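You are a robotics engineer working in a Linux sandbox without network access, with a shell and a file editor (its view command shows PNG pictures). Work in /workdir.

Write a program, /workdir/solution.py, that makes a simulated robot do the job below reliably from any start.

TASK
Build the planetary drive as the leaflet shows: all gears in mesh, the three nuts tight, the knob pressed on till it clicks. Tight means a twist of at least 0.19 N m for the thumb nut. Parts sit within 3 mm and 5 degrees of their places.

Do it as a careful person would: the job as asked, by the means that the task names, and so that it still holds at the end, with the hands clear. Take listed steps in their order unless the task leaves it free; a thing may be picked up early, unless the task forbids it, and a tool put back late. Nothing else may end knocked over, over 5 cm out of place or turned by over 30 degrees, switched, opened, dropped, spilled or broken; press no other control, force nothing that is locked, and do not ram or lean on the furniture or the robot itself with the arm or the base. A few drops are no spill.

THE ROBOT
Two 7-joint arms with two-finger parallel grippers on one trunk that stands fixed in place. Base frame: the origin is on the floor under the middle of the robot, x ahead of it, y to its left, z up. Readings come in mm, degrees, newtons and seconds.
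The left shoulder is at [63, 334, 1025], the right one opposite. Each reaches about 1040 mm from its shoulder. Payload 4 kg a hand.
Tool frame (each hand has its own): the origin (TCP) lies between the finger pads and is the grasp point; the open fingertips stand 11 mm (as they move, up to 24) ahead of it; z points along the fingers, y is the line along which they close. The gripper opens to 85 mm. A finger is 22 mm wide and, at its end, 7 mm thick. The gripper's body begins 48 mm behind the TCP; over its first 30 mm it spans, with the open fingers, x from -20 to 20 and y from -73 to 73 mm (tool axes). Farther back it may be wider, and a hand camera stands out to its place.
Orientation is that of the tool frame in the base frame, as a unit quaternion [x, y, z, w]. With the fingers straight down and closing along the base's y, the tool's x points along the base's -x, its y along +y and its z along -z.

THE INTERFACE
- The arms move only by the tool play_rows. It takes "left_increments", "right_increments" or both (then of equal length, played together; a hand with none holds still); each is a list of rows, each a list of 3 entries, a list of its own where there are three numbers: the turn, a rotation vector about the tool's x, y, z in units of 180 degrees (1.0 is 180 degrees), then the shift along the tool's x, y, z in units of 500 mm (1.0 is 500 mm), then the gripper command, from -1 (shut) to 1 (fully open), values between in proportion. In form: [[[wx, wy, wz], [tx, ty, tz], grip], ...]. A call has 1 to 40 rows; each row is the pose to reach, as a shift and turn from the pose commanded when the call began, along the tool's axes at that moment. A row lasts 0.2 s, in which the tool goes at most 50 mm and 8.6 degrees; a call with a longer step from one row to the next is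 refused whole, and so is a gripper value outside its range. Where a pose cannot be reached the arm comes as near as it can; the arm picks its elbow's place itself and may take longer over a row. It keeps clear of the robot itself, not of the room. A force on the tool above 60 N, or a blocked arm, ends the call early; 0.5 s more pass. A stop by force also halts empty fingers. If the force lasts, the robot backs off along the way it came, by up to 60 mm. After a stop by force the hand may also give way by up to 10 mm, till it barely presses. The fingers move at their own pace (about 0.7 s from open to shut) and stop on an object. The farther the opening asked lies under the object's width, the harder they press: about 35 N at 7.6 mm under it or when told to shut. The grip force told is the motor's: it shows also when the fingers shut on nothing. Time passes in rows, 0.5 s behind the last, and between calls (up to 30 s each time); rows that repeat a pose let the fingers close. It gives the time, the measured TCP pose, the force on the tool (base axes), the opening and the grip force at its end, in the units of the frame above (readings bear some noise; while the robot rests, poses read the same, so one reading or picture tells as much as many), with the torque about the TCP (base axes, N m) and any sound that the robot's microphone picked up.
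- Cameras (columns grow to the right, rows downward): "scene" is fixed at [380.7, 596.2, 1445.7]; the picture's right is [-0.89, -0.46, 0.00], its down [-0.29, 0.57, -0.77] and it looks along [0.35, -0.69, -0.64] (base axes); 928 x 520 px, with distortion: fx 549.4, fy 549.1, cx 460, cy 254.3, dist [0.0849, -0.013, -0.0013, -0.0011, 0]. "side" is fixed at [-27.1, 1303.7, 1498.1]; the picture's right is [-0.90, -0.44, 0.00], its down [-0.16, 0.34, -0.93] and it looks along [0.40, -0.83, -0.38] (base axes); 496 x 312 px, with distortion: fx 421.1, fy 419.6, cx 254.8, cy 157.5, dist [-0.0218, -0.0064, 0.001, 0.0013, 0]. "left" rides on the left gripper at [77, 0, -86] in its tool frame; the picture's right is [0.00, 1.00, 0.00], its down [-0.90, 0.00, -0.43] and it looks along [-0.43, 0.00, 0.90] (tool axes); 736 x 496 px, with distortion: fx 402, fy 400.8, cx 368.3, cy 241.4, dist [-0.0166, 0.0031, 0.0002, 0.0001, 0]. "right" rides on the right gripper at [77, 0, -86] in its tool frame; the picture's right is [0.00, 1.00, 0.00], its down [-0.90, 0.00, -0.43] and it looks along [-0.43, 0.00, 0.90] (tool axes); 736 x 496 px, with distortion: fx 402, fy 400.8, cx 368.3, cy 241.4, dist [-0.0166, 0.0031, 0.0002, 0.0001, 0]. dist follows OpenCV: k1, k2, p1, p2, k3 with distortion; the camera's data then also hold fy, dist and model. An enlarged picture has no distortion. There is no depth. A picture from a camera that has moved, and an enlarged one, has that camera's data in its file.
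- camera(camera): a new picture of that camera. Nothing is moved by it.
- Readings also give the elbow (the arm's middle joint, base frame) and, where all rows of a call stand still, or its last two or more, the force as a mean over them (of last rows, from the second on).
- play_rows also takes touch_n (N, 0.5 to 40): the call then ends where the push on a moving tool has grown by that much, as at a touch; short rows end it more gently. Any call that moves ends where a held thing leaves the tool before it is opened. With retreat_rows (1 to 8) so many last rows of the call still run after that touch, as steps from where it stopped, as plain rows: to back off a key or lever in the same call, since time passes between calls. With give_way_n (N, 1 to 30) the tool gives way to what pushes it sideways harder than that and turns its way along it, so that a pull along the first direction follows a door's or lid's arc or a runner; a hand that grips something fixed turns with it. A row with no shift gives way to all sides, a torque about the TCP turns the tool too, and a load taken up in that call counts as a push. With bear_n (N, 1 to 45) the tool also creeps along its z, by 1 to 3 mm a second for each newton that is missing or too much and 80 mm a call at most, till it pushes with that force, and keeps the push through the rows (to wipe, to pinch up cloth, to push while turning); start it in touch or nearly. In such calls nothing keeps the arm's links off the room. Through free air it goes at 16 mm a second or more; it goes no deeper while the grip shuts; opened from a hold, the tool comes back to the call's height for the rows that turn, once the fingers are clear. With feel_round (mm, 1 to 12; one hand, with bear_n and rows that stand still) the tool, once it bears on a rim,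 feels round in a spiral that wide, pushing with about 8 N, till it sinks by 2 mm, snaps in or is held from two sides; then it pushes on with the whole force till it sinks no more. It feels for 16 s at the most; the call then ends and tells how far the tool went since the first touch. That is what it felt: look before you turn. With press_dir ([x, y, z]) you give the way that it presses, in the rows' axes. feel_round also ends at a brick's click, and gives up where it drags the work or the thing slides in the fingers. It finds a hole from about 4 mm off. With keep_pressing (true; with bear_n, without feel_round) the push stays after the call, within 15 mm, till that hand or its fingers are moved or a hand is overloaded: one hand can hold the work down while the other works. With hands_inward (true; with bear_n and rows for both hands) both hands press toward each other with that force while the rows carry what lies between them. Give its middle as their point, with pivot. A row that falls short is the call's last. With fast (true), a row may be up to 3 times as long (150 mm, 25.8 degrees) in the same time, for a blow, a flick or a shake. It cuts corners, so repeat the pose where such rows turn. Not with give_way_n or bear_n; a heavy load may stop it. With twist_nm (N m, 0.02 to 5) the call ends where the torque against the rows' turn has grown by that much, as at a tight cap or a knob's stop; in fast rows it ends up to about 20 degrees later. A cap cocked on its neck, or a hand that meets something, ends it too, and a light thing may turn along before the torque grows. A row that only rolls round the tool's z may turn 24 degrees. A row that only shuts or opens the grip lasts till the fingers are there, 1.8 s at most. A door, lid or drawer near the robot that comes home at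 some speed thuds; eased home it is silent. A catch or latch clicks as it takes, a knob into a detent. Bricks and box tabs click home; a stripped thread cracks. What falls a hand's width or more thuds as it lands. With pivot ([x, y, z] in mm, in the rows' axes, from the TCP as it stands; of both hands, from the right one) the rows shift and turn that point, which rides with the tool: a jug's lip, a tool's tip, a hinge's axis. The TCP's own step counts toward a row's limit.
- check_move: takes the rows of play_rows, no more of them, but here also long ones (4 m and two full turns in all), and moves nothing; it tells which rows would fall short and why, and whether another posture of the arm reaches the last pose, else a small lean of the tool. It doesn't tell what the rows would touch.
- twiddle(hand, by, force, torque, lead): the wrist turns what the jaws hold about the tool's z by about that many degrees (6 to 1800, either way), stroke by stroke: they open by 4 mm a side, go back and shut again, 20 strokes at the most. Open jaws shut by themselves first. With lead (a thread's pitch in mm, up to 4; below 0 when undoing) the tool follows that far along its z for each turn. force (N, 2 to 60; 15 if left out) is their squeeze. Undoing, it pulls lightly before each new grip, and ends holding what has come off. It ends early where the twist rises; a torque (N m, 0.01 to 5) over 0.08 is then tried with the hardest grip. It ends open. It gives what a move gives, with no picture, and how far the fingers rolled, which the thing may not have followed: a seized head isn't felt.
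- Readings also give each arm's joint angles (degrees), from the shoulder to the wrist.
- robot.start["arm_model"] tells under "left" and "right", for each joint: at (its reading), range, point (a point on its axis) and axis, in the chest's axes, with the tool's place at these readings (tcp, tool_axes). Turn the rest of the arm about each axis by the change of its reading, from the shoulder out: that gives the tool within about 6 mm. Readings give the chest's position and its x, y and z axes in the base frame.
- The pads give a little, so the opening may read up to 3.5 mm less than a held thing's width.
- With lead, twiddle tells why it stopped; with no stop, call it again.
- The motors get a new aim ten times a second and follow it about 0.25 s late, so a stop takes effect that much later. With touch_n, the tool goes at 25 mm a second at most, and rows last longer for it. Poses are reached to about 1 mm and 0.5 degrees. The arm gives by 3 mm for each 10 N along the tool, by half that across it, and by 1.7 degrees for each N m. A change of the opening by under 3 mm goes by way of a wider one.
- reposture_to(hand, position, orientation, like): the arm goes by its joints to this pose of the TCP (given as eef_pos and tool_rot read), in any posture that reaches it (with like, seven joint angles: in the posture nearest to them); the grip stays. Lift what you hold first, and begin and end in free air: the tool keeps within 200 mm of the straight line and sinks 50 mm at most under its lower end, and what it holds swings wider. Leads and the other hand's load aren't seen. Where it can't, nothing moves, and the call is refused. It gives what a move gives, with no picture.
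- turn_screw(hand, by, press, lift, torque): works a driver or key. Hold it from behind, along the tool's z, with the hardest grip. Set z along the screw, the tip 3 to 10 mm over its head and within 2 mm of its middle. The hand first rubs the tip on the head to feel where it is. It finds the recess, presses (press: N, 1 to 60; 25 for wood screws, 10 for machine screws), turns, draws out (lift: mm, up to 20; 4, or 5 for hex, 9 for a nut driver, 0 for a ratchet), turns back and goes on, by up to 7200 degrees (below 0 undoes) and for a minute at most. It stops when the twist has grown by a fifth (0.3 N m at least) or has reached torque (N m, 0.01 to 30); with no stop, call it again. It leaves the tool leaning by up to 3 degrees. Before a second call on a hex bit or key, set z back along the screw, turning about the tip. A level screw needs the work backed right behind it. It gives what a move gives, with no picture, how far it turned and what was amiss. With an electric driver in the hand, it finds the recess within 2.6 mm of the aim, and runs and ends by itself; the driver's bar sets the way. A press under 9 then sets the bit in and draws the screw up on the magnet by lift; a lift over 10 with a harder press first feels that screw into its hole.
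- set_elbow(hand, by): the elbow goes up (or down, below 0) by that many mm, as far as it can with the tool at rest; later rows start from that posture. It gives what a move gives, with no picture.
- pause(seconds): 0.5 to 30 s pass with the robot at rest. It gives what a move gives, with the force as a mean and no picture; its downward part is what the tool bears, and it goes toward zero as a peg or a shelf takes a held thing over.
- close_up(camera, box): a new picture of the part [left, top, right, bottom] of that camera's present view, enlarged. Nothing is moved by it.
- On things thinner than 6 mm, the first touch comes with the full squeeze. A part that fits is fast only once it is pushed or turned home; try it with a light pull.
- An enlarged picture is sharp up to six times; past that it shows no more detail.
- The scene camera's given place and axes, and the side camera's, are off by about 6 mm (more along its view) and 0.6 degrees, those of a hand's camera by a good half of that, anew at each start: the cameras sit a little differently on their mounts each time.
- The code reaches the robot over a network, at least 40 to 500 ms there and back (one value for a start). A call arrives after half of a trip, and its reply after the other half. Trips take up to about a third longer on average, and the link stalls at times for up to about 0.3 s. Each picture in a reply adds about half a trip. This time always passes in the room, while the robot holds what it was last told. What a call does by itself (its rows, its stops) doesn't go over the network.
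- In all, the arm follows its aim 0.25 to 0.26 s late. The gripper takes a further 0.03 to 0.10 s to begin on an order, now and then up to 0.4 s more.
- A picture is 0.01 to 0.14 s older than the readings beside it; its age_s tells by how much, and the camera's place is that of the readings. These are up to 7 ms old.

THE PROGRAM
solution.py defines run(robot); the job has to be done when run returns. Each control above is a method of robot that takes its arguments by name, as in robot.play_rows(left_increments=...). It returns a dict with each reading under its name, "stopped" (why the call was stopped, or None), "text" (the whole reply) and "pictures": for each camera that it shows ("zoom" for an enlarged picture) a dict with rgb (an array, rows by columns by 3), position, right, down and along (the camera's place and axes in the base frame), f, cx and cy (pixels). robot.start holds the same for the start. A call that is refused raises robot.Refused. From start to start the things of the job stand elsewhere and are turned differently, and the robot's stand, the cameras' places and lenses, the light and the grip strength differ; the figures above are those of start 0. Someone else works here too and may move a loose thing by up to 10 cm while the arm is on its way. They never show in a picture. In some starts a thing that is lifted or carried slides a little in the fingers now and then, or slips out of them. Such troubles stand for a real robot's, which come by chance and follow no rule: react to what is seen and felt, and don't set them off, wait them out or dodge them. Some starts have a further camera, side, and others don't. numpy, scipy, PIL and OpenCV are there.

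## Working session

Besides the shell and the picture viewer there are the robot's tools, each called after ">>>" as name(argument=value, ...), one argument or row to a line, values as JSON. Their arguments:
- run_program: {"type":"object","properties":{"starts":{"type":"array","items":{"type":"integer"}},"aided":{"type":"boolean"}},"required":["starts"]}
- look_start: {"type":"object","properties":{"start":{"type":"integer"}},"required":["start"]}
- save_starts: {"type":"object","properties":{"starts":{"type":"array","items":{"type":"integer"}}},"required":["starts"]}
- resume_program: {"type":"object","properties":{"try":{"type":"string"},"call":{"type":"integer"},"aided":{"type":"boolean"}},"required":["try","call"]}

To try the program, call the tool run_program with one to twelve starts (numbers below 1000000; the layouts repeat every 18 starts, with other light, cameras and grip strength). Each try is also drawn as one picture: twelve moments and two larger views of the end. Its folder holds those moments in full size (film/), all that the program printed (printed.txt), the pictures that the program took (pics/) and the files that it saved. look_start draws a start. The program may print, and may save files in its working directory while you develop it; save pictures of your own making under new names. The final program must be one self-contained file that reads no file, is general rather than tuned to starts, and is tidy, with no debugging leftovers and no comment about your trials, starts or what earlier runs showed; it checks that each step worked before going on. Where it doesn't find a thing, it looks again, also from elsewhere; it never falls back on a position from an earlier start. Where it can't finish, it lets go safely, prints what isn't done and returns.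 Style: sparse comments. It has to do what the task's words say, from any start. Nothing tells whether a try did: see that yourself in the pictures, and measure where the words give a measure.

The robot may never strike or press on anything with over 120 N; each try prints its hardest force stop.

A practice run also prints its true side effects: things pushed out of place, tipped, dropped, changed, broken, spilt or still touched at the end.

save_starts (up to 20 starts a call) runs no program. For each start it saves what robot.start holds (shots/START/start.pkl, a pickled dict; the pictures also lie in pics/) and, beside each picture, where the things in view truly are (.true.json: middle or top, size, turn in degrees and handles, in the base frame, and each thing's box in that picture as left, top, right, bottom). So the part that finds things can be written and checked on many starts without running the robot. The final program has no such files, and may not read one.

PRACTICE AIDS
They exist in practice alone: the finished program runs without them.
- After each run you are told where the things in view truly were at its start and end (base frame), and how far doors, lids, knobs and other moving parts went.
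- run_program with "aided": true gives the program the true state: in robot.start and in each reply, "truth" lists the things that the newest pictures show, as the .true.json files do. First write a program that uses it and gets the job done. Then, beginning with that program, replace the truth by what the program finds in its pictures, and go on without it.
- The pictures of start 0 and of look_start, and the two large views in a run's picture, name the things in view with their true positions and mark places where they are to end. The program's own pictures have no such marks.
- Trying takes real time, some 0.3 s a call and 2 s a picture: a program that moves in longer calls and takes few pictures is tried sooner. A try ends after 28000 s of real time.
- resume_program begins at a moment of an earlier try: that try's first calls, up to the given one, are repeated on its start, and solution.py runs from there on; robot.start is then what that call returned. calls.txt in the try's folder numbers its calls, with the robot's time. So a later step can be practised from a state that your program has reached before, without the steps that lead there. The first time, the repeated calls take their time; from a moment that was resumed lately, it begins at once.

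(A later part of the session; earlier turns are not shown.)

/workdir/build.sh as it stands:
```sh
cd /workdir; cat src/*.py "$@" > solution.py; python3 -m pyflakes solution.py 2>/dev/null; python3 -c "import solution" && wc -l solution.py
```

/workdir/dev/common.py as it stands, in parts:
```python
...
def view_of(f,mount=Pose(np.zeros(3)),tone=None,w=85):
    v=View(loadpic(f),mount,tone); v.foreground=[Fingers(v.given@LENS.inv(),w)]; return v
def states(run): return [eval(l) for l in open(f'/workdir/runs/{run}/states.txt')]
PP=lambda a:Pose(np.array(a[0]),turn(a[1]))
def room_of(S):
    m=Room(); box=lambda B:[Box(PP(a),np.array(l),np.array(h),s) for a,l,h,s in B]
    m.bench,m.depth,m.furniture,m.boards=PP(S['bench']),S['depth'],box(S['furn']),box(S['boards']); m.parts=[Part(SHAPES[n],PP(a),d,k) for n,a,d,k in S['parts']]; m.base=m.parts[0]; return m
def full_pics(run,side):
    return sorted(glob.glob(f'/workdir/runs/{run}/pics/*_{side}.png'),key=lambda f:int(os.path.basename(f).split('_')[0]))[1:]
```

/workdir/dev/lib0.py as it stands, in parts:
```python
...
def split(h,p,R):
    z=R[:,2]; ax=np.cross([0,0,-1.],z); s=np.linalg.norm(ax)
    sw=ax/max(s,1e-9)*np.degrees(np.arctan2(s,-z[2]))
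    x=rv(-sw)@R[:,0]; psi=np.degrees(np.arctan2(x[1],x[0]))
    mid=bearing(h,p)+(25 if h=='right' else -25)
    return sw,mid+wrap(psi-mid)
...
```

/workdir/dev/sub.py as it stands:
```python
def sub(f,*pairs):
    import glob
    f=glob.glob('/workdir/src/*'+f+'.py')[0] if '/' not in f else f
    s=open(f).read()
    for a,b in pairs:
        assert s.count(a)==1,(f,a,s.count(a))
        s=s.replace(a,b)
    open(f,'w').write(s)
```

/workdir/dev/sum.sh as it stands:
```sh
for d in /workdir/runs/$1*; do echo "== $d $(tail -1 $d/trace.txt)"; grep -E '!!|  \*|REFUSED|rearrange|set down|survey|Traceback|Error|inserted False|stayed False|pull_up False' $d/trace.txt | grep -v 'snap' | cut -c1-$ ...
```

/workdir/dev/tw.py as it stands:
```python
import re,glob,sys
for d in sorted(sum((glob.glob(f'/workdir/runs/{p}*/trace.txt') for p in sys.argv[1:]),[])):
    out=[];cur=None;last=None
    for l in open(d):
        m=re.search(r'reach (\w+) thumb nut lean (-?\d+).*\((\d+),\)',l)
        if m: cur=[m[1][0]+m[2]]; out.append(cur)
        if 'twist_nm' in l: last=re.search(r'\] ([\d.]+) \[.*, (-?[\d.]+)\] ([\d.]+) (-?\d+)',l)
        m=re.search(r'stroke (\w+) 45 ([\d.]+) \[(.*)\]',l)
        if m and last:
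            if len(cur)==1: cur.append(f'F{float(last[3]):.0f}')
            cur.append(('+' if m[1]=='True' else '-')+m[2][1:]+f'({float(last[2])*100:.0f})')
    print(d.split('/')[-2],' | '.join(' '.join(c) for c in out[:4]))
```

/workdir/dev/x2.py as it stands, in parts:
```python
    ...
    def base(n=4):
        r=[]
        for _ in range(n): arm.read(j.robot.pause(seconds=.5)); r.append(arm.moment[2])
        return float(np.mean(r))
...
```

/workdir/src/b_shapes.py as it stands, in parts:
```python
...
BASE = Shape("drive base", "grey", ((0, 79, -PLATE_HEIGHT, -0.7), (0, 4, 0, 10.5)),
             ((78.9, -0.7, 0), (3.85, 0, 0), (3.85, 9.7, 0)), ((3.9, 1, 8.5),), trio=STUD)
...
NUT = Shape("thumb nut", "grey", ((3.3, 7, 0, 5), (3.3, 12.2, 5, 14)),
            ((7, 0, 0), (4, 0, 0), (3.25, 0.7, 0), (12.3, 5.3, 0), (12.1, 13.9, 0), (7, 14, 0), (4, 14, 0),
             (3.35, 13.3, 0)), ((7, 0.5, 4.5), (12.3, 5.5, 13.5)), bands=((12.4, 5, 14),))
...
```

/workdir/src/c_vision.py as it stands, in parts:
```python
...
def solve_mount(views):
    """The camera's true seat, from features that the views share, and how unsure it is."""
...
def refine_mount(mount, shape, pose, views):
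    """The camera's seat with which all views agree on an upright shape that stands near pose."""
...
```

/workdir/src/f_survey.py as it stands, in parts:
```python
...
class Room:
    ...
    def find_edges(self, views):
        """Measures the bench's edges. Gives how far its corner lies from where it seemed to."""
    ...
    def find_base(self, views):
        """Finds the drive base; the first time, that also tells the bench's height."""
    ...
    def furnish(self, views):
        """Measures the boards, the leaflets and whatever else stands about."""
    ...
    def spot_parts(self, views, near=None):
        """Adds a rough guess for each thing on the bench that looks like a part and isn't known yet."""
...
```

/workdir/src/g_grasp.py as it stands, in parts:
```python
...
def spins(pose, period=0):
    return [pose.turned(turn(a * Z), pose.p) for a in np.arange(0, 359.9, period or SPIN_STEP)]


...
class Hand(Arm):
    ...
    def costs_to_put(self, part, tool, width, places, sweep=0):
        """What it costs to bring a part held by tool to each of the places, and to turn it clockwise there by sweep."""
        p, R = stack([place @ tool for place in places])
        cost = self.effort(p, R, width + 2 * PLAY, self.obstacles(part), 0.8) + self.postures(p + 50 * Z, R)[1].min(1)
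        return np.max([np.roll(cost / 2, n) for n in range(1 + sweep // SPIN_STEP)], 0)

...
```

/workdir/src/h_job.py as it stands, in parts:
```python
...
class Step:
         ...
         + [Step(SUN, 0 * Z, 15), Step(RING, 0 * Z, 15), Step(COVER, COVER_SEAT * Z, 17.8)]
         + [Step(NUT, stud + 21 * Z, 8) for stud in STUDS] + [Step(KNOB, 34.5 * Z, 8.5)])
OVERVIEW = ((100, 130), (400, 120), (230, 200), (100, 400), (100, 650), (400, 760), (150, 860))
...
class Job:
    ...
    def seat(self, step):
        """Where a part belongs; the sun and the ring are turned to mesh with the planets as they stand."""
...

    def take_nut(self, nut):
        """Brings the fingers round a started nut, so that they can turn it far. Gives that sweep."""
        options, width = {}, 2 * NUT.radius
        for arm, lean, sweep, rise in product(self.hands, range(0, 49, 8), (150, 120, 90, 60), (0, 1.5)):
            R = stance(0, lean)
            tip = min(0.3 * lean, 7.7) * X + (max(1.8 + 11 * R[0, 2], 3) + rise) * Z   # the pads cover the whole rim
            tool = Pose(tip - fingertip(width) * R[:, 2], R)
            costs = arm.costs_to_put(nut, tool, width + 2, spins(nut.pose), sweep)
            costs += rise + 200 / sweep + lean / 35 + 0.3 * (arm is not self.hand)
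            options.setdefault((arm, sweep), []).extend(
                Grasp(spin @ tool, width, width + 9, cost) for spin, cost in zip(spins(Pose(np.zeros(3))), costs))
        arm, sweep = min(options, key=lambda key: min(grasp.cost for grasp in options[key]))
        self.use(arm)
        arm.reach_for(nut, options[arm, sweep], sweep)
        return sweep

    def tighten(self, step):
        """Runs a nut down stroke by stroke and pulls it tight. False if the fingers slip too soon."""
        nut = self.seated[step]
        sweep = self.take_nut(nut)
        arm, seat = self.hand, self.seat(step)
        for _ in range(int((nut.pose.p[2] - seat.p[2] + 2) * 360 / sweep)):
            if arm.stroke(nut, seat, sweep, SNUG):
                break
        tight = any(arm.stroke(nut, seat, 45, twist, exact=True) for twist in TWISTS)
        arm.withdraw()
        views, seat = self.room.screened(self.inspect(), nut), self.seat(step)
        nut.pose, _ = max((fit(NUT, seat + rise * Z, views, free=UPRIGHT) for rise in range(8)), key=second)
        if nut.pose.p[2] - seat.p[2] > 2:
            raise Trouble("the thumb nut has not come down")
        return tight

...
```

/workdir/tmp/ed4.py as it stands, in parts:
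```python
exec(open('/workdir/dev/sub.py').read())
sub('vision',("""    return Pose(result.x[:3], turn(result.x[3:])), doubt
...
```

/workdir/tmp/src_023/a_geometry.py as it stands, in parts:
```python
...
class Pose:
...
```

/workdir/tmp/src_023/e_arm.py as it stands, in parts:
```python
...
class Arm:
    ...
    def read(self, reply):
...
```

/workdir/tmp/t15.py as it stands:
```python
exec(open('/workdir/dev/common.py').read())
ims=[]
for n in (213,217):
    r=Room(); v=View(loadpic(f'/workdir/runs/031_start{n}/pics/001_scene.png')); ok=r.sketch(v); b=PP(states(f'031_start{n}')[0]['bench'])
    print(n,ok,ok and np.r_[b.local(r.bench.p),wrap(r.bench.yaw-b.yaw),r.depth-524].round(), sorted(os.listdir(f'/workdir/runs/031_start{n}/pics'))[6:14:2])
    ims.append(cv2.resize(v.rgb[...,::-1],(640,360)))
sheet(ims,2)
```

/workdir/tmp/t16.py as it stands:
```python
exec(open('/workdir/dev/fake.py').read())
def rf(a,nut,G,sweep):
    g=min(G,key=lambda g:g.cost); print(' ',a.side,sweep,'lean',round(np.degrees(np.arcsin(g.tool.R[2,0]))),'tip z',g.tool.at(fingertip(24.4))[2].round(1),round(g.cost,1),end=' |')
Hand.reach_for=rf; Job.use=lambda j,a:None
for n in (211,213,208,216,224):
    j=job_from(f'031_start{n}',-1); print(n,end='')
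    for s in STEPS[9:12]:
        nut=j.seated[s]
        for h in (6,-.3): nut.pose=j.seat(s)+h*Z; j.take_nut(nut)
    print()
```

```bash
cd /workdir && python3 - <<'E'
exec(open('/workdir/dev/sub.py').read())
sub('job',("Step(NUT, stud + 21 * Z, 8)","Step(NUT, stud + 21.5 * Z, 7.5)"),
("def take_nut(self, nut):","def take_nut(self, nut, seat):"),
("""            costs = arm.costs_to_put(nut, tool, width + 2, spins(nut.pose), sweep)
""","""            costs = np.max([arm.costs_to_put(nut, tool, width + 2, spins(Pose(p, nut.pose.R)), sweep)
                            for p in (nut.pose.p, seat.p)], 0)
"""),
("""        nut = self.seated[step]
        sweep = self.take_nut(nut)
""","""        nut = self.seated[step]
        sweep = self.take_nut(nut, self.seat(step))
"""),("nut.pose.p[2] - seat.p[2] > 2:","nut.pose.p[2] - seat.p[2] > 1.5:"))
E
sed -i 's/j.take_nut(nut)/j.take_nut(nut,j.seat(s))/; s/(6,-.3)/(6,)/; s/(211,213,208,216,224)/(211,213,208,216,224,212,214,217)/' tmp/t16.py; time python3 tmp/t16.py
```

```text
211  right 120 lean 24 tip z 6.3 2.8 |  right 120 lean 0 tip z 3.0 2.1 |  right 150 lean 0 tip z 3.0 1.9 |
213  right 120 lean 32 tip z 7.6 2.8 |  right 150 lean 32 tip z 7.6 2.7 |  right 150 lean 0 tip z 3.0 1.7 |
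208  left 150 lean 0 tip z 3.0 1.7 |  left 150 lean 0 tip z 3.0 1.7 |  left 120 lean 0 tip z 3.0 1.8 |
216  right 120 lean 16 tip z 4.8 2.4 |  right 120 lean 0 tip z 3.0 1.8 |  right 150 lean 0 tip z 3.0 1.6 |
224  right 120 lean 24 tip z 6.3 2.5 |  right 120 lean 0 tip z 3.0 1.8 |  right 150 lean 0 tip z 3.0 1.7 |
212  right 120 lean 16 tip z 4.8 2.4 |  right 120 lean 0 tip z 3.0 1.8 |  right 120 lean 0 tip z 3.0 1.8 |
214  right 120 lean 24 tip z 6.3 2.5 |  right 120 lean 0 tip z 3.0 1.8 |  right 120 lean 0 tip z 3.0 1.8 |
217  right 120 lean 24 tip z 6.3 2.5 |  right 120 lean 0 tip z 3.0 1.8 |  right 120 lean 0 tip z 3.0 1.8 |
real	0m26.165s
user	0m26.307s
sys	0m0.056s
```

```bash
cd /workdir && cat > tmp/t18.py <<'E'
exec(open('/workdir/dev/common.py').read())
import resource
M=lambda s:print(s,resource.getrusage(0).ru_maxrss//1024,'MB',round(time.time()-t0,1))
t0=time.time(); M('start')
d='/workdir/runs/023_start30'; run=os.path.basename(d); S=states(run)[0]; V=[]
for k,side in enumerate(('left','right')):
    num=lambda f:int(os.path.basename(f).split('_')[0]); z=min(map(num,glob.glob(d+'/pics/*zoom*png'))); n=sum(num(f)<z for f in full_pics(run,side))
    W=[view_of(f,PP(S['arms'][k][0]),np.array(S['arms'][k][2])) for f in full_pics(run,side)[:n]]; V+=W; solve_mount(W[:7]); M('mount')
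m=room_of(S); m.base=None; m.parts=[]
m.find_edges(V); M('edges'); m.find_base(V); M('base'); m.furnish(V); M('furn'); m.spot_parts(V); M('parts'); refine_mount(PP(S['arms'][1][0]),BASE,m.base.pose,W); M('refine'); print(m.base.pose.p,len(m.parts))
E
python3 tmp/t18.py
```

```text
start 99 MB 0.0
mount 199 MB 0.8
mount 211 MB 1.6
edges 281 MB 3.2
base 584 MB 8.9
furn 601 MB 9.4
parts 601 MB 10.8
refine 601 MB 11.0
[710.01 -53.52 798.57] 16
```

```bash
cd /workdir && cp -r src tmp/src_033 && sh build.sh dev/trace.py
```

```text
2099 solution.py
```

>>> run_program(
  starts=[200,211,225,233,236,238,239,240,241,245],
)

```text
start 200: the program ran to its end; ended at 1987 s after 732 calls; force stops 0; side effects: none; picture: runs/033_start200/film.png
truly, at the start (base frame, mm): drive base middle [736.0, -73.0, 783.0], turned -94.0 degrees; brass bush middle [612.0, -47.0, 748.0], turned -34.0 degrees; planet gear middle [892.0, 279.0, 747.0], turned -166.0 degrees; brass bush middle [569.0, -130.0, 748.0], turned 167.0 degrees; planet gear middle [743.0, 295.0, 755.0], turned -112.0 degrees; brass bush middle [553.0, -241.0, 748.0], turned -53.0 degrees; planet gear middle [572.0, 270.0, 753.0], turned 52.0 degrees; sun gear middle [597.0, 12.0, 762.0], turned -37.0 degrees; ring gear middle [719.0, 147.0, 755.0], turned -91.0 degrees; gear cover middle [730.0, -391.0, 756.0], turned -177.0 degrees; thumb nut middle [569.0, -338.0, 747.0], turned 77.0 degrees; thumb nut middle [634.0, -221.0, 755.0], turned -102.0 degrees; thumb nut middle [683.0, -256.0, 755.0], turned -7.0 degrees; hand knob middle [563.0, 116.0, 753.0], turned -73.0 degrees; ring gear board middle [692.0, 195.0, 744.0], turned -91.0 degrees; sun gear board middle [707.0,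 -305.0, 744.0], turned -90.0 degrees
truly, at the end (base frame, mm): drive base middle [736.0, -73.0, 783.0], turned -94.0 degrees; planet gear middle [718.0, -37.0, 805.0], turned -172.0 degrees; planet gear middle [713.0, -107.0, 805.0], turned -75.0 degrees; brass bush middle [718.0, -37.0, 806.0], turned -55.0 degrees; planet gear middle [776.0, -76.0, 805.0], turned 140.0 degrees; sun gear middle [736.0, -73.0, 820.0], turned 86.0 degrees; ring gear middle [736.0, -73.0, 805.0], turned -43.0 degrees; gear cover middle [736.0, -73.0, 823.0], turned -94.0 degrees; thumb nut middle [776.0, -76.0, 826.0], turned -116.0 degrees; thumb nut middle [713.0, -107.0, 826.0], turned -140.0 degrees; thumb nut middle [718.0, -37.0, 826.0], turned 58.0 degrees; hand knob middle [736.0, -73.0, 842.0], turned -58.0 degrees; knurled nut middle [636.0, 600.0, 830.0], turned -90.0 degrees; sun gear board middle [707.0, -305.0, 744.0], turned -90.0 degrees; rack jaw middle [670.0, 590.0, 817.0], turned 90.0 degrees; shaft bracket middle [677.0, 600.0, 823.0], turned -90.0 degrees
The planetary drive is built.

start 211: the program ran to its end; ended at 1746 s after 762 calls; force stops 0; side effects: none; picture: runs/033_start211/film.png
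truly, at the start (base frame, mm): drive base middle [726.0, -117.0, 783.0], turned -82.0 degrees; brass bush middle [565.0, -188.0, 748.0], turned 168.0 degrees; planet gear middle [796.0, 285.0, 747.0], turned 148.0 degrees; brass bush middle [724.0, -493.0, 748.0], turned -93.0 degrees; planet gear middle [922.0, 172.0, 747.0], turned 142.0 degrees; brass bush middle [568.0, -349.0, 748.0], turned 5.0 degrees; planet gear middle [581.0, -7.0, 752.0], turned 168.0 degrees; sun gear middle [569.0, -130.0, 762.0], turned -129.0 degrees; ring gear middle [734.0, 80.0, 755.0], turned -88.0 degrees; gear cover middle [687.0, -327.0, 756.0], turned -167.0 degrees; thumb nut middle [552.0, -465.0, 747.0], turned -16.0 degrees; thumb nut middle [548.0, -232.0, 747.0], turned -5.0 degrees; thumb nut middle [928.0, -395.0, 747.0], turned 161.0 degrees; hand knob middle [554.0, 176.0, 750.0], turned -134.0 degrees; sun gear board middle [707.0, -355.0, 744.0], turned -90.0 degrees
truly, at the end (base frame, mm): drive base middle [726.0, -117.0, 783.0], turned -82.0 degrees; brass bush middle [711.0, -154.0, 806.0], turned -177.0 degrees; planet gear middle [702.0, -85.0, 805.0], turned 80.0 degrees; planet gear middle [766.0, -112.0, 805.0], turned 150.0 degrees; brass bush middle [702.0, -85.0, 806.0], turned -10.0 degrees; planet gear middle [711.0, -154.0, 805.0], turned 129.0 degrees; sun gear middle [726.0, -117.0, 820.0], turned -144.0 degrees; ring gear middle [727.0, -118.0, 805.0], turned -74.0 degrees; gear cover middle [727.0, -116.0, 823.0], turned -82.0 degrees; thumb nut middle [702.0, -85.0, 826.0], turned -148.0 degrees; thumb nut middle [711.0, -154.0, 826.0], turned -14.0 degrees; thumb nut middle [767.0, -111.0, 826.0], turned 158.0 degrees; hand knob middle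 [726.0, -117.0, 842.0], turned -147.0 degrees; sun gear board middle [707.0, -355.0, 744.0], turned -90.0 degrees; gripper body middle [677.0, 550.0, 785.0], turned -90.0 degrees; new pinion middle [677.0, 360.0, 754.0], turned -90.0 degrees
Setback: the ring gear doesn't sit right.
The planetary drive is built.

start 225: the program ran to its end; ended at 1880 s after 731 calls; force stops 0; side effects: none; picture: runs/033_start225/film.png
truly, at the start (base frame, mm): drive base middle [660.0, -206.0, 783.0], turned 16.0 degrees; brass bush middle [837.0, -354.0, 746.0], turned -97.0 degrees; planet gear middle [956.0, 71.0, 747.0], turned 65.0 degrees; brass bush middle [562.0, -521.0, 748.0], turned -58.0 degrees; planet gear middle [552.0, 61.0, 747.0], turned 47.0 degrees; brass bush middle [721.0, -605.0, 748.0], turned -20.0 degrees; planet gear middle [581.0, -30.0, 752.0], turned 58.0 degrees; sun gear middle [661.0, -347.0, 770.0], turned -107.0 degrees; ring gear middle [735.0, -12.0, 755.0], turned -90.0 degrees; gear cover middle [742.0, -510.0, 756.0], turned -90.0 degrees; thumb nut middle [618.0, -453.0, 755.0], turned -60.0 degrees; thumb nut middle [548.0, -338.0, 747.0], turned -96.0 degrees; thumb nut middle [733.0, -365.0, 755.0], turned -179.0 degrees; hand knob middle [521.0, -198.0, 750.0], turned -149.0 degrees; sun gear board middle [707.0, -455.0, 744.0], turned -90.0 degrees; ring gear board middle [707.0, 35.0, 744.0], turned -90.0 degrees
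truly, at the end (base frame, mm): drive base middle [660.0, -206.0, 783.0], turned 16.0 degrees; brass bush middle [700.0, -216.0, 806.0], turned -69.0 degrees; planet gear middle [699.0, -216.0, 805.0], turned 58.0 degrees; brass bush middle [631.0, -235.0, 806.0], turned -47.0 degrees; planet gear middle [632.0, -235.0, 805.0], turned 34.0 degrees; brass bush middle [649.0, -167.0, 806.0], turned -27.0 degrees; planet gear middle [649.0, -167.0, 805.0], turned 153.0 degrees; sun gear middle [660.0, -206.0, 820.0], turned -105.0 degrees; ring gear middle [660.0, -206.0, 805.0], turned -113.0 degrees; gear cover middle [659.0, -206.0, 823.0], turned -105.0 degrees; thumb nut middle [649.0, -167.0, 826.0], turned -155.0 degrees; thumb nut middle [699.0, -216.0, 826.0], turned -107.0 degrees; thumb nut middle [632.0, -235.0, 826.0], turned 144.0 degrees; hand knob middle [660.0, -206.0, 842.0], turned -148.0 degrees; rack jaw middle [670.0, 440.0, 817.0], turned 90.0 degrees; door middle [-50.0, -672.0, 999.0], turned to 0.0 degrees (shut 0.0, open 100.0)
truly, parts that move: door turns from 0 (shut) to 100 (open) degrees: 0 at the start, 0 to 0 on the way, 0 at the end
The planetary drive is built.

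start 233: the program ran to its end; ended at 2032 s after 807 calls; force stops 0; side effects: none; picture: runs/033_start233/film.png
truly, at the start (base frame, mm): drive base middle [731.0, -93.0, 783.0], turned -88.0 degrees; brass bush middle [568.0, -167.0, 748.0], turned 23.0 degrees; planet gear middle [923.0, 238.0, 747.0], turned -65.0 degrees; brass bush middle [648.0, -364.0, 756.0], turned 94.0 degrees; planet gear middle [596.0, -95.0, 747.0], turned 130.0 degrees; brass bush middle [551.0, -451.0, 748.0], turned 117.0 degrees; planet gear middle [592.0, 167.0, 754.0], turned -11.0 degrees; sun gear middle [559.0, -351.0, 762.0], turned 76.0 degrees; ring gear middle [735.0, 88.0, 755.0], turned -90.0 degrees; gear cover middle [745.0, -407.0, 756.0], turned -92.0 degrees; thumb nut middle [749.0, -511.0, 747.0], turned -143.0 degrees; thumb nut middle [559.0, -294.0, 747.0], turned -128.0 degrees; thumb nut middle [616.0, -485.0, 750.0], turned -9.0 degrees; hand knob middle [567.0, -243.0, 750.0], turned -100.0 degrees; sun gear board middle [712.0, -350.0, 744.0], turned -92.0 degrees; ring gear board middle [707.0, 135.0, 744.0], turned -90.0 degrees
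truly, at the end (base frame, mm): drive base middle [731.0, -93.0, 783.0], turned -88.0 degrees; brass bush middle [713.0, -128.0, 806.0], turned 34.0 degrees; planet gear middle [772.0, -91.0, 805.0], turned -63.0 degrees; brass bush middle [772.0, -91.0, 806.0], turned 119.0 degrees; planet gear middle [711.0, -58.0, 805.0], turned 125.0 degrees; brass bush middle [710.0, -58.0, 806.0], turned 169.0 degrees; planet gear middle [713.0, -127.0, 805.0], turned 79.0 degrees; sun gear middle [732.0, -93.0, 820.0], turned 115.0 degrees; ring gear middle [733.0, -92.0, 805.0], turned -52.0 degrees; gear cover middle [732.0, -93.0, 823.0], turned -88.0 degrees; thumb nut middle [772.0, -91.0, 826.0], turned -24.0 degrees; thumb nut middle [712.0, -128.0, 826.0], turned -146.0 degrees; thumb nut middle [710.0, -58.0, 826.0], turned 27.0 degrees; hand knob middle [732.0, -93.0, 842.0], turned -104.0 degrees; knurled nut middle [636.0, 550.0, 830.0], turned -90.0 degrees; sun gear board middle [712.0, -350.0, 744.0], turned -92.0 degrees
Setback: the ring gear doesn't sit right.
The planetary drive is built.

start 236: the program ran to its end; ended at 1600 s after 689 calls; force stops 0; side effects: none; picture: runs/033_start236/film.png
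truly, at the start (base frame, mm): drive base middle [736.0, -73.0, 783.0], turned -94.0 degrees; brass bush middle [612.0, -47.0, 748.0], turned -34.0 degrees; planet gear middle [892.0, 279.0, 747.0], turned -166.0 degrees; brass bush middle [569.0, -130.0, 748.0], turned 167.0 degrees; planet gear middle [743.0, 295.0, 755.0], turned -112.0 degrees; brass bush middle [553.0, -241.0, 748.0], turned -53.0 degrees; planet gear middle [572.0, 270.0, 753.0], turned 52.0 degrees; sun gear middle [597.0, 12.0, 762.0], turned -37.0 degrees; ring gear middle [719.0, 147.0, 755.0], turned -91.0 degrees; gear cover middle [730.0, -391.0, 756.0], turned -177.0 degrees; thumb nut middle [569.0, -338.0, 747.0], turned 77.0 degrees; thumb nut middle [634.0, -221.0, 755.0], turned -102.0 degrees; thumb nut middle [683.0, -256.0, 755.0], turned -7.0 degrees; hand knob middle [563.0, 116.0, 753.0], turned -73.0 degrees; sun gear board middle [707.0, -305.0, 744.0], turned -90.0 degrees; ring gear board middle [692.0, 195.0, 744.0], turned -91.0 degrees
truly, at the end (base frame, mm): drive base middle [735.0, -73.0, 783.0], turned -93.0 degrees; planet gear middle [775.0, -75.0, 805.0], turned -170.0 degrees; planet gear middle [714.0, -107.0, 805.0], turned -74.0 degrees; brass bush middle [713.0, -107.0, 806.0], turned -58.0 degrees; planet gear middle [718.0, -37.0, 805.0], turned 21.0 degrees; sun gear middle [736.0, -73.0, 820.0], turned -34.0 degrees; ring gear middle [736.0, -72.0, 805.0], turned -67.0 degrees; gear cover middle [736.0, -73.0, 823.0], turned -93.0 degrees; thumb nut middle [776.0, -76.0, 826.0], turned -100.0 degrees; thumb nut middle [717.0, -37.0, 826.0], turned -34.0 degrees; thumb nut middle [713.0, -107.0, 826.0], turned -30.0 degrees; hand knob middle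 [736.0, -73.0, 842.0], turned -175.0 degrees; knurled nut middle [636.0, 600.0, 830.0], turned -90.0 degrees; sun gear board middle [707.0, -305.0, 744.0], turned -90.0 degrees; rack jaw middle [670.0, 590.0, 817.0], turned 90.0 degrees; shaft bracket middle [677.0, 600.0, 823.0], turned -90.0 degrees
The planetary drive is built.

start 238: the program ran to its end; ended at 1675 s after 662 calls; force stops 0; side effects: none; picture: runs/033_start238/film.png
truly, at the start (base frame, mm): drive base middle [561.0, 552.0, 783.0], turned -43.0 degrees; brass bush middle [813.0, 221.0, 748.0], turned 88.0 degrees; planet gear middle [147.0, 732.0, 747.0], turned -151.0 degrees; brass bush middle [557.0, 379.0, 756.0], turned -68.0 degrees; planet gear middle [477.0, 942.0, 747.0], turned -91.0 degrees; brass bush middle [501.0, 450.0, 748.0], turned 169.0 degrees; planet gear middle [289.0, 895.0, 747.0], turned 129.0 degrees; sun gear middle [479.0, 392.0, 762.0], turned 20.0 degrees; ring gear middle [369.0, 634.0, 755.0], turned 137.0 degrees; gear cover middle [776.0, 333.0, 756.0], turned -47.0 degrees; thumb nut middle [439.0, 447.0, 747.0], turned -90.0 degrees; thumb nut middle [859.0, 441.0, 747.0], turned 25.0 degrees; thumb nut middle [704.0, 146.0, 747.0], turned 162.0 degrees; hand knob middle [284.0, 719.0, 758.0], turned 122.0 degrees; ring gear board middle [369.0, 701.0, 744.0], turned -45.0 degrees; leaflet middle [703.0, 702.0, 873.0], turned -45.0 degrees
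truly, at the end (base frame, mm): drive base middle [562.0, 552.0, 783.0], turned -44.0 degrees; planet gear middle [522.0, 561.0, 805.0], turned -146.0 degrees; planet gear middle [573.0, 513.0, 805.0], turned -98.0 degrees; brass bush middle [573.0, 513.0, 806.0], turned 172.0 degrees; planet gear middle [589.0, 581.0, 805.0], turned 118.0 degrees; sun gear middle [561.0, 552.0, 820.0], turned 17.0 degrees; ring gear middle [561.0, 552.0, 805.0], turned 111.0 degrees; gear cover middle [561.0, 553.0, 823.0], turned -44.0 degrees; thumb nut middle [573.0, 513.0, 826.0], turned -21.0 degrees; thumb nut middle [522.0, 562.0, 826.0], turned -2.0 degrees; thumb nut middle [590.0, 581.0, 826.0], turned -145.0 degrees; hand knob middle [561.0, 552.0, 842.0], turned 125.0 degrees; door middle [334.0, -334.0, 999.0], turned to 0.0 degrees (shut 0.0, open 100.0); new pinion middle [189.0, 839.0, 754.0], turned -45.0 degrees; spares tray middle [189.0, 839.0, 749.0], turned -45.0 degrees; ring gear board middle [369.0, 701.0, 744.0], turned -45.0 degrees
truly, parts that move: door turns from 0 (shut) to 100 (open) degrees: 0 at the start, 0 to 0 on the way, 0 at the end
The planetary drive is built.

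start 239: the program did not end by itself; ended at 139 s after 61 calls; force stops 0; side effects: none; picture: runs/033_start239/film.png
truly, at the start (base frame, mm): drive base middle [731.0, -94.0, 783.0], turned -89.0 degrees; brass bush middle [602.0, -108.0, 748.0], turned 54.0 degrees; planet gear middle [856.0, 256.0, 747.0], turned -52.0 degrees; brass bush middle [569.0, -315.0, 748.0], turned 92.0 degrees; planet gear middle [673.0, 249.0, 755.0], turned -90.0 degrees; brass bush middle [537.0, -373.0, 748.0], turned -18.0 degrees; planet gear middle [560.0, 257.0, 755.0], turned -148.0 degrees; sun gear middle [586.0, -204.0, 762.0], turned -21.0 degrees; ring gear middle [701.0, 104.0, 755.0], turned -90.0 degrees; gear cover middle [742.0, -410.0, 756.0], turned -90.0 degrees; thumb nut middle [590.0, -275.0, 750.0], turned 134.0 degrees; thumb nut middle [889.0, -376.0, 747.0], turned 6.0 degrees; thumb nut middle [674.0, -297.0, 755.0], turned 118.0 degrees; hand knob middle [615.0, -41.0, 750.0], turned 110.0 degrees; ring gear board middle [673.0, 151.0, 744.0], turned -90.0 degrees; sun gear board middle [707.0, -355.0, 744.0], turned -90.0 degrees
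truly, at the end (base frame, mm): drive base middle [731.0, -94.0, 783.0], turned -89.0 degrees; brass bush middle [602.0, -108.0, 748.0], turned 54.0 degrees; planet gear middle [856.0, 256.0, 747.0], turned -52.0 degrees; brass bush middle [569.0, -315.0, 748.0], turned 92.0 degrees; planet gear middle [673.0, 249.0, 755.0], turned -90.0 degrees; brass bush middle [537.0, -373.0, 748.0], turned -18.0 degrees; planet gear middle [560.0, 257.0, 755.0], turned -148.0 degrees; sun gear middle [586.0, -204.0, 762.0], turned -21.0 degrees; ring gear middle [701.0, 104.0, 755.0], turned -90.0 degrees; gear cover middle [742.0, -410.0, 756.0], turned -90.0 degrees; thumb nut middle [590.0, -275.0, 750.0], turned 134.0 degrees; thumb nut middle [889.0, -376.0, 747.0], turned 6.0 degrees; thumb nut middle [674.0, -297.0, 755.0], turned 118.0 degrees; hand knob middle [615.0, -41.0, 750.0], turned 110.0 degrees; ring gear board middle [673.0, 151.0, 744.0], turned -90.0 degrees; leaflet middle [942.0, -70.0, 873.0], turned -92.0 degrees

start 240: the program ran to its end; ended at 2026 s after 723 calls; force stops 0; side effects: none; picture: runs/033_start240/film.png
truly, at the start (base frame, mm): drive base middle [701.0, -66.0, 783.0], turned -82.0 degrees; brass bush middle [908.0, -323.0, 748.0], turned -88.0 degrees; planet gear middle [562.0, 187.0, 747.0], turned 177.0 degrees; brass bush middle [678.0, -461.0, 748.0], turned -164.0 degrees; planet gear middle [798.0, 342.0, 752.0], turned 109.0 degrees; brass bush middle [575.0, 20.0, 748.0], turned 167.0 degrees; planet gear middle [571.0, 266.0, 747.0], turned -80.0 degrees; sun gear middle [566.0, -82.0, 762.0], turned -96.0 degrees; ring gear middle [744.0, 150.0, 755.0], turned -91.0 degrees; gear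 cover middle [742.0, -360.0, 756.0], turned -90.0 degrees; thumb nut middle [623.0, -205.0, 755.0], turned 114.0 degrees; thumb nut middle [855.0, -357.0, 747.0], turned 13.0 degrees; thumb nut middle [546.0, -419.0, 747.0], turned 21.0 degrees; hand knob middle [555.0, 92.0, 750.0], turned 106.0 degrees; sun gear board middle [707.0, -305.0, 744.0], turned -90.0 degrees; ring gear board middle [716.0, 198.0, 744.0], turned -91.0 degrees
truly, at the end (base frame, mm): drive base middle [701.0, -66.0, 783.0], turned -82.0 degrees; planet gear middle [741.0, -61.0, 805.0], turned -112.0 degrees; brass bush middle [676.0, -35.0, 806.0], turned -119.0 degrees; planet gear middle [676.0, -34.0, 805.0], turned 32.0 degrees; brass bush middle [740.0, -61.0, 806.0], turned -68.0 degrees; planet gear middle [685.0, -104.0, 805.0], turned -135.0 degrees; sun gear middle [701.0, -67.0, 820.0], turned -83.0 degrees; ring gear middle [701.0, -67.0, 805.0], turned -56.0 degrees; gear cover middle [700.0, -67.0, 823.0], turned -82.0 degrees; thumb nut middle [685.0, -104.0, 826.0], turned -5.0 degrees; thumb nut middle [676.0, -34.0, 826.0], turned 31.0 degrees; thumb nut middle [741.0, -61.0, 826.0], turned -128.0 degrees; hand knob middle [701.0, -67.0, 842.0], turned -171.0 degrees; knurled nut middle [636.0, 600.0, 830.0], turned -90.0 degrees; sun gear board middle [707.0, -305.0, 744.0], turned -90.0 degrees; rack jaw middle [670.0, 590.0, 817.0], turned 90.0 degrees
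The planetary drive is built.

start 241: the program ran to its end; ended at 1753 s after 779 calls; force stops 0; side effects: none; picture: runs/033_start241/film.png
truly, at the start (base frame, mm): drive base middle [730.0, -57.0, 783.0], turned -95.0 degrees; brass bush middle [560.0, 43.0, 748.0], turned 165.0 degrees; planet gear middle [984.0, 227.0, 747.0], turned 37.0 degrees; brass bush middle [554.0, -205.0, 748.0], turned -104.0 degrees; planet gear middle [695.0, 310.0, 755.0], turned 176.0 degrees; brass bush middle [627.0, -361.0, 756.0], turned -19.0 degrees; planet gear middle [559.0, 162.0, 747.0], turned -28.0 degrees; sun gear middle [599.0, -85.0, 762.0], turned -59.0 degrees; ring gear middle [735.0, 138.0, 755.0], turned -90.0 degrees; gear cover middle [788.0, -378.0, 756.0], turned -86.0 degrees; thumb nut middle [537.0, -113.0, 747.0], turned -167.0 degrees; thumb nut middle [585.0, -464.0, 747.0], turned -8.0 degrees; thumb nut middle [568.0, -287.0, 747.0], turned 114.0 degrees; hand knob middle [602.0, 241.0, 758.0], turned -97.0 degrees; ring gear board middle [707.0, 185.0, 744.0], turned -90.0 degrees; sun gear board middle [707.0, -305.0, 744.0], turned -90.0 degrees
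truly, at the end (base frame, mm): drive base middle [729.0, -57.0, 783.0], turned -94.0 degrees; brass bush middle [711.0, -20.0, 806.0], turned 164.0 degrees; planet gear middle [769.0, -59.0, 805.0], turned 45.0 degrees; brass bush middle [707.0, -90.0, 806.0], turned -123.0 degrees; planet gear middle [707.0, -90.0, 805.0], turned -171.0 degrees; brass bush middle [770.0, -59.0, 806.0], turned 90.0 degrees; planet gear middle [711.0, -20.0, 805.0], turned 46.0 degrees; sun gear middle [730.0, -56.0, 820.0], turned -64.0 degrees; ring gear middle [729.0, -57.0, 805.0], turned -67.0 degrees; gear cover middle [729.0, -56.0, 823.0], turned 26.0 degrees; thumb nut middle [770.0, -59.0, 826.0], turned -178.0 degrees; thumb nut middle [707.0, -90.0, 826.0], turned 96.0 degrees; thumb nut middle [712.0, -20.0, 826.0], turned -55.0 degrees; hand knob middle [730.0, -56.0, 842.0], turned -38.0 degrees; sun gear board middle [707.0, -305.0, 744.0], turned -90.0 degrees; gripper body middle [677.0, 600.0, 785.0], turned -90.0 degrees
Setback: the right arm was stopped: stopped in row 16 (right hand): the arm was blocked (upper arm on something outside); the commanded pose is now the measured one.
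Setback: the fingers missed the brass bush.
Setback: no brass bush lies where one seemed to.
Setback: the planet gear can't be brought to its place as it is held.
The planetary drive is built.

start 245: the program did not end by itself; ended at 133 s after 57 calls; force stops 0; side effects: none; picture: runs/033_start245/film.png
truly, at the start (base frame, mm): drive base middle [686.0, -167.0, 783.0], turned 95.0 degrees; brass bush middle [567.0, -195.0, 748.0], turned 163.0 degrees; planet gear middle [718.0, 196.0, 755.0], turned 133.0 degrees; brass bush middle [883.0, -426.0, 748.0], turned 39.0 degrees; planet gear middle [954.0, 143.0, 747.0], turned 139.0 degrees; brass bush middle [603.0, -341.0, 756.0], turned -65.0 degrees; planet gear middle [555.0, -95.0, 747.0], turned -1.0 degrees; sun gear middle [784.0, -388.0, 770.0], turned 44.0 degrees; ring gear middle [731.0, 33.0, 755.0], turned -89.0 degrees; gear cover middle [743.0, -525.0, 756.0], turned 172.0 degrees; thumb nut middle [535.0, -502.0, 747.0], turned -170.0 degrees; thumb nut middle [605.0, -268.0, 752.0], turned 0.0 degrees; thumb nut middle [708.0, -313.0, 755.0], turned 171.0 degrees; hand knob middle [560.0, 246.0, 750.0], turned -62.0 degrees; ring gear board middle [702.0, 80.0, 744.0], turned -89.0 degrees; sun gear board middle [694.0, -420.0, 744.0], turned -95.0 degrees
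truly, at the end (base frame, mm): drive base middle [686.0, -167.0, 783.0], turned 95.0 degrees; brass bush middle [567.0, -195.0, 748.0], turned 163.0 degrees; planet gear middle [718.0, 196.0, 755.0], turned 133.0 degrees; brass bush middle [883.0, -426.0, 748.0], turned 39.0 degrees; planet gear middle [954.0, 143.0, 747.0], turned 139.0 degrees; brass bush middle [603.0, -341.0, 756.0], turned -65.0 degrees; planet gear middle [555.0, -95.0, 747.0], turned -1.0 degrees; sun gear middle [784.0, -388.0, 770.0], turned 44.0 degrees; ring gear middle [731.0, 33.0, 755.0], turned -89.0 degrees; gear cover middle [743.0, -525.0, 756.0], turned 172.0 degrees; thumb nut middle [535.0, -502.0, 747.0], turned -170.0 degrees; thumb nut middle [605.0, -268.0, 752.0], turned 0.0 degrees; thumb nut middle [708.0, -313.0, 755.0], turned 171.0 degrees; hand knob middle [560.0, 246.0, 750.0], turned -62.0 degrees; knurled nut middle [636.0, 500.0, 830.0], turned -90.0 degrees; shaft bracket middle [677.0, 500.0, 823.0], turned -90.0 degrees
```

```bash
cd /workdir; for n in 239 245; do ls -la runs/033_start$n | tail -n +4 | awk '{print $5,$8,$9}' | tr '\n' ';'; echo; cat runs/033_start$n/printed.txt; tail -3 runs/033_start$n/trace.txt | cut -c1-150; tail -3 runs/033_start$n/calls.txt; done; python3 dev/tw.py 033; sh dev/sum.sh 033 160 10 | grep -v 'stayed False 0'; free -m; cat /sys/fs/cgroup/memory.max /sys/fs/cgroup/memory.events /sys/fs/cgroup/memory.peak 2>/dev/null
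```

```text
1167 1970 calls.txt;4096 03:07 film;1419067 1970 film.png;4096 03:06 pics;0 03:03 printed.txt;104946 03:03 solution.py;525 03:04 trace.txt;
99 c41 calib right 6 [ 2.96 -1.81 -2.23] [-0.11  0.12  5.01]
108 c49 spot [('gear', 703, 104, 2.5), ('over', 742, -410, 2.8), ('gear', 857, 256, 2.5), ('gear', 673, 250, 2.5), ('gear', 559, 258, 2.5), ('gear', 5
122 c53   inspect right [-0.52 -0.2  -0.6 ] -0.07 0.74 0.74
59 129.0 s close_up
60 131.6 s play_rows
61 138.6 s close_up
1071 1970 calls.txt;4096 03:07 film;1368344 1970 film.png;4096 03:06 pics;0 03:03 printed.txt;104946 03:03 solution.py;313 03:04 trace.txt;
66 c28 calib left 9 [ 0.26 -1.38  0.83] [-0.09  0.08  4.79]
109 c47 REFUSED reposture_to it found no way there; nothing moved
122 c49 calib right 6 [3.2  0.77 3.97] [-0.1   0.07  4.81]
54 130.5 s camera
55 132.7 s play_rows
56 132.9 s camera
033_start200 r32 F25 -.3(2) -.27(6) +.24(4) | r24 F25 -.3(7) +.27(-2) | r0 F24 -.3(12) +.27(-1)
033_start211 r24 F22 -.3(4) -.27(8) -.24(13) +.22(5) | r0 F22 -.3(5) +.27(0) | r0 F22 -.3(0) -.27(6) +.24(0)
033_start225 r0 F24 +.3(2) | r0 F24 -.3(20) +.27(4) | r0 F24 +.3(4)
033_start233 r24 F21 +.3(2) | r0 F20 -.3(1) +.27(1) | r0 F20 -.3(10) -.27(18) +.24(-8)
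033_start236 r32 F40 +.3(-3) | r24 F39 +.3(-15) | r0 F40 +.3(-9)
033_start238 l0 F29 +.3(-8) | l0 F29 -.3(25) +.27(4) | l0 F29 +.3(-10)
033_start239 
033_start240 r16 F22 -.3(14) +.27(-2) | r0 F22 +.3(-9) | r0 F22 -.3(12) +.27(4)
033_start241 r32 F31 +.3(-9) | r32 F31 +.3(-13) | r0 F31 +.3(1)
033_start245 
== /workdir/runs/033_start200 1987 c732 END
1882 c689 rearrange
1924 c704   set down True
== /workdir/runs/033_start211 1746 c762 END
576 c315 !! confirm the ring gear doesn't sit right
== /workdir/runs/033_start225 1880 c731 END
190 c83 rearrange
243 c100   set down True
== /workdir/runs/033_start233 2032 c807 END
689 c332 !! confirm the ring gear doesn't sit right
1177 c515 rearrange
1235 c532   set down False
1253 c539 rearrange
1296 c554   set down True
== /workdir/runs/033_start236 1600 c689 END
1504 c646 rearrange
1539 c661   set down True
== /workdir/runs/033_start238 1675 c662 END
== /workdir/runs/033_start239 122 c53   inspect right [-0.52 -0.2  -0.6 ] -0.07 0.74 0.74
== /workdir/runs/033_start240 2026 c723 END
== /workdir/runs/033_start241 1753 c779 END
90 c38   * play_rows None stopped in row 16 (right hand): the arm was blocked (upper arm on something outside); the commanded pose is no 
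90 c38 !! move the right arm was stopped: stopped in row 16 (right hand): the arm was blocked (upper arm on something outside); the commanded pose is now the me
273 c123 !! carry_out the fingers missed the brass bush
304 c142 !! carry_out no brass bush lies where one seemed to
487 c250 !! offer the planet gear can't be brought to its place as it is held
511 c258   set down True
== /workdir/runs/033_start245 122 c49 calib right 6 [3.2  0.77 3.97] [-0.1   0.07  4.81]
109 c47 REFUSED reposture_to it found no way there; nothing moved
               total        used        free      shared  buff/cache   available
Mem:            3984         371        3543          13         305        3613
Swap:              0           0           0
```

```bash
cd /workdir && dmesg 2>/dev/null | grep -i -E 'oom|killed' | tail -3 | cut -c1-200; head -9 runs/033_start241/trace.txt | cut -c1-200; sed -n 33,40p runs/033_start241/calls.txt; ls runs/033_start241/film; sed -i 's/for n in (213,217)/for n in (241,)/; s/031_/033_/g' tmp/t15.py; python3 tmp/t15.py; grep -B14 -A3 "ring gear doesn" runs/033_start211/trace.txt runs/033_start233/trace.txt -h | cut -c1-140; grep -B6 -A8 "can't be brought" runs/033_start241/trace.txt | cut -c1-140
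```

```text
54 c20 calib left 6 [-0.03  2.16 -2.28] [-0.08  0.12  5.01]
78 c32    elbow right 24 [ -2.  12. -32.] [ 83.  71.  88.  98. -75.  36.   5.] [ 83.  67.  82.  97. -68.  30.   1.]
90 c38   * play_rows None stopped in row 16 (right hand): the arm was blocked (upper arm on something outside); the commanded pose is no 
90 c38 !! move the right arm was stopped: stopped in row 16 (right hand): the arm was blocked (upper arm on something outside); the commanded pose is now the measured one
90 c38 recover
123 c51 calib left 6 [ 0.18  1.44 -3.2 ] [-0.08  0.12  5.03]
170 c72 calib right 6 [ 0.31 -0.33  4.83] [-0.08  0.11  4.96]
180 c80 spot [('gear', 736, 137, 2.5), ('over', 787, -378, 2.9), ('gear', 982, 227, 2.5), ('gear', 560, 159, 2.5), ('gear', 696, 309, 2.5), ('gear', 600, -87, 2.6), ('bush', 626, -361, 2.5), ('bush', 
194 c84   inspect right [ 0.16  0.28 -0.92] 0.09 0.78 0.78
33 78.3 s camera
34 82.3 s play_rows
35 82.4 s camera
36 85.8 s play_rows
37 85.9 s camera
38 90.4 s play_rows
39 94.5 s reposture_to
40 103.6 s play_rows
00_0s.png
01_61s.png
02_112s.png
03_192s.png
04_271s.png
05_420s.png
06_578s.png
07_846s.png
08_993s.png
09_1231s.png
10_1448s.png
11_1753s.png
241 True [ 6. -3. 11.  0. -4.] ['000_side.json', '001_scene.json', '007_left.json', '010_left.json']
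535 c290   locate ring gear 2 [733.87  80.55 749.  ] tilt 0 0.81
545 c295      {'touch_n': 5}  [666.4  74.4 777. ] [ 0.5 -0.3 -0.6] 25.5
545 c295   reach right ring gear lean 16 world 16 cost 1.27 glance 0.85 ()
549 c297      {'touch_n': 5}  [667.3  74.5 787.3] [-0.2 -0.3 -1.1] 15.5
551 c298   inland 217 [ 0.  0. 38.] [ 0.  0. 38.]
552 c300   load [6.24 0.04 1.86] [-1.04 -0.14  3.02] [0.29, 0.5] 0.89 15.5
557 c302   stayed True 0.67
557 c303   load [0.07 0.01 0.1 ] [-0.07  0.06 -0.07] [0.89, 0.89] 0.89 15.5
560 c305   load [-0.1  -0.05  0.18] [0.02 0.18 0.03] [0.89, 0.89] 0.89 15.5
561 c306   offer [ 659.75 -129.79  828.57]
564 c307      {'touch_n': 4} STOP [ 659.2 -130.   835.8] [ 0.1 -0.9 -1.1] 15.5
566 c308      {'touch_n': 5}  [ 660.1 -129.4  827.6] [ 0.2 -0.8  1.2] 15.5
566 c308   inserted True [ 0.38  0.42 -0.02]
576 c315   inspect right [0.08 0.16 0.16] -0.02 0.72 0.73
576 c315 !! confirm the ring gear doesn't sit right
576 c315 recover
582 c317 STEP 7 ring gear
587 c321   inspect right [-0.16 -0.13  0.21] 0.07 0.57 0.57
--
645 c311      {'touch_n': 5}  [681.7 129.1 777.4] [-0.4 -1.2 -0.3] 25.5
645 c311   reach left ring gear lean 16 world 16 cost 1.24 glance 0.83 ()
650 c313      {'touch_n': 5}  [681.8 128.8 787.6] [ 0.8  0.3 -0.6] 15.2
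651 c314   inland 216 [ 0.  0. 38.] [ 0.  0. 38.]
653 c316   load [ 5.83 -0.32  2.06] [-1.69 -0.14  4.37] [0.36, 0.41] 0.88 15.2
658 c318   stayed True 0.67
658 c319   load [-0.38  0.08  0.28] [-0.06  0.22 -0.22] [0.86, 0.88] 0.88 15.2
661 c321   load [-0.    0.04 -0.1 ] [ 0.08 -0.2  -0.02] [0.88, 0.88] 0.88 15.2
663 c322   offer [664.46 -79.84 828.84]
666 c323      {'touch_n': 4} STOP [664.7 -78.5 836. ] [0.4 1.1 1. ] 15.2
668 c324      {'touch_n': 5} STOP [664.9 -80.  834.9] [ 0.1 -0.3  0.3] 15.2
675 c325      {'bear_n': 3}  [663.7 -79.2 827.6] [ 0.1 -0.3  1.2] 15.2
675 c325   inserted True [-0.82  0.44  0.18]
689 c332   inspect left [-0.03 -0.04 -0.05] 0.11 0.69 0.69
689 c332 !! confirm the ring gear doesn't sit right
689 c332 recover
695 c334 STEP 7 ring gear
706 c339   inspect right [ 0.46  0.42 -0.5 ] -0.06 0.48 0.51
468 c240   locate planet gear 2 [982.94 226.59 741.36] tilt 0 0.54
480 c245      {'touch_n': 5}  [974.5 229.9 764.4] [0.1 0.  0.5] 60.6
480 c245   reach left planet gear lean 48 world 48 cost 4.47 glance 0.78 ()
484 c247      {'touch_n': 5}  [974.9 230.6 775.4] [-0.1  0.4  0.1] 49.5
485 c248   inland 465 [ 0.  0. 38.] [ 0.  0. 38.]
487 c250   load [ 0.77 -0.24 -0.54] [-0.06  0.67  0.16] [0.63, 0.65] 0.65 49.5
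487 c250 !! offer the planet gear can't be brought to its place as it is held
487 c250 recover
496 c252      {'touch_n': 5}  [974.6 230.  834.5] [ 0.1 -0.3 -0.1] 49.5
502 c254    elbow left 19 [-23. -30.  54.] [   4.   64.  -55.  113.  130.   63. -121.] [  -0.   72.  -67.  113.  131.   72. -112.]
507 c256      {'touch_n': 2.5} STOP [600.4  13.4 764.9] [-0.4  0.4  1.2] 49.5
511 c258   set down True
511 c258 STEP 3 planet gear
516 c263   inspect left [ 0.1  -0.19  0.05] -0.08 0.65 0.65
521 c267   locate planet gear 2 [609.2   10.75 742.01] tilt 0 0.6
```

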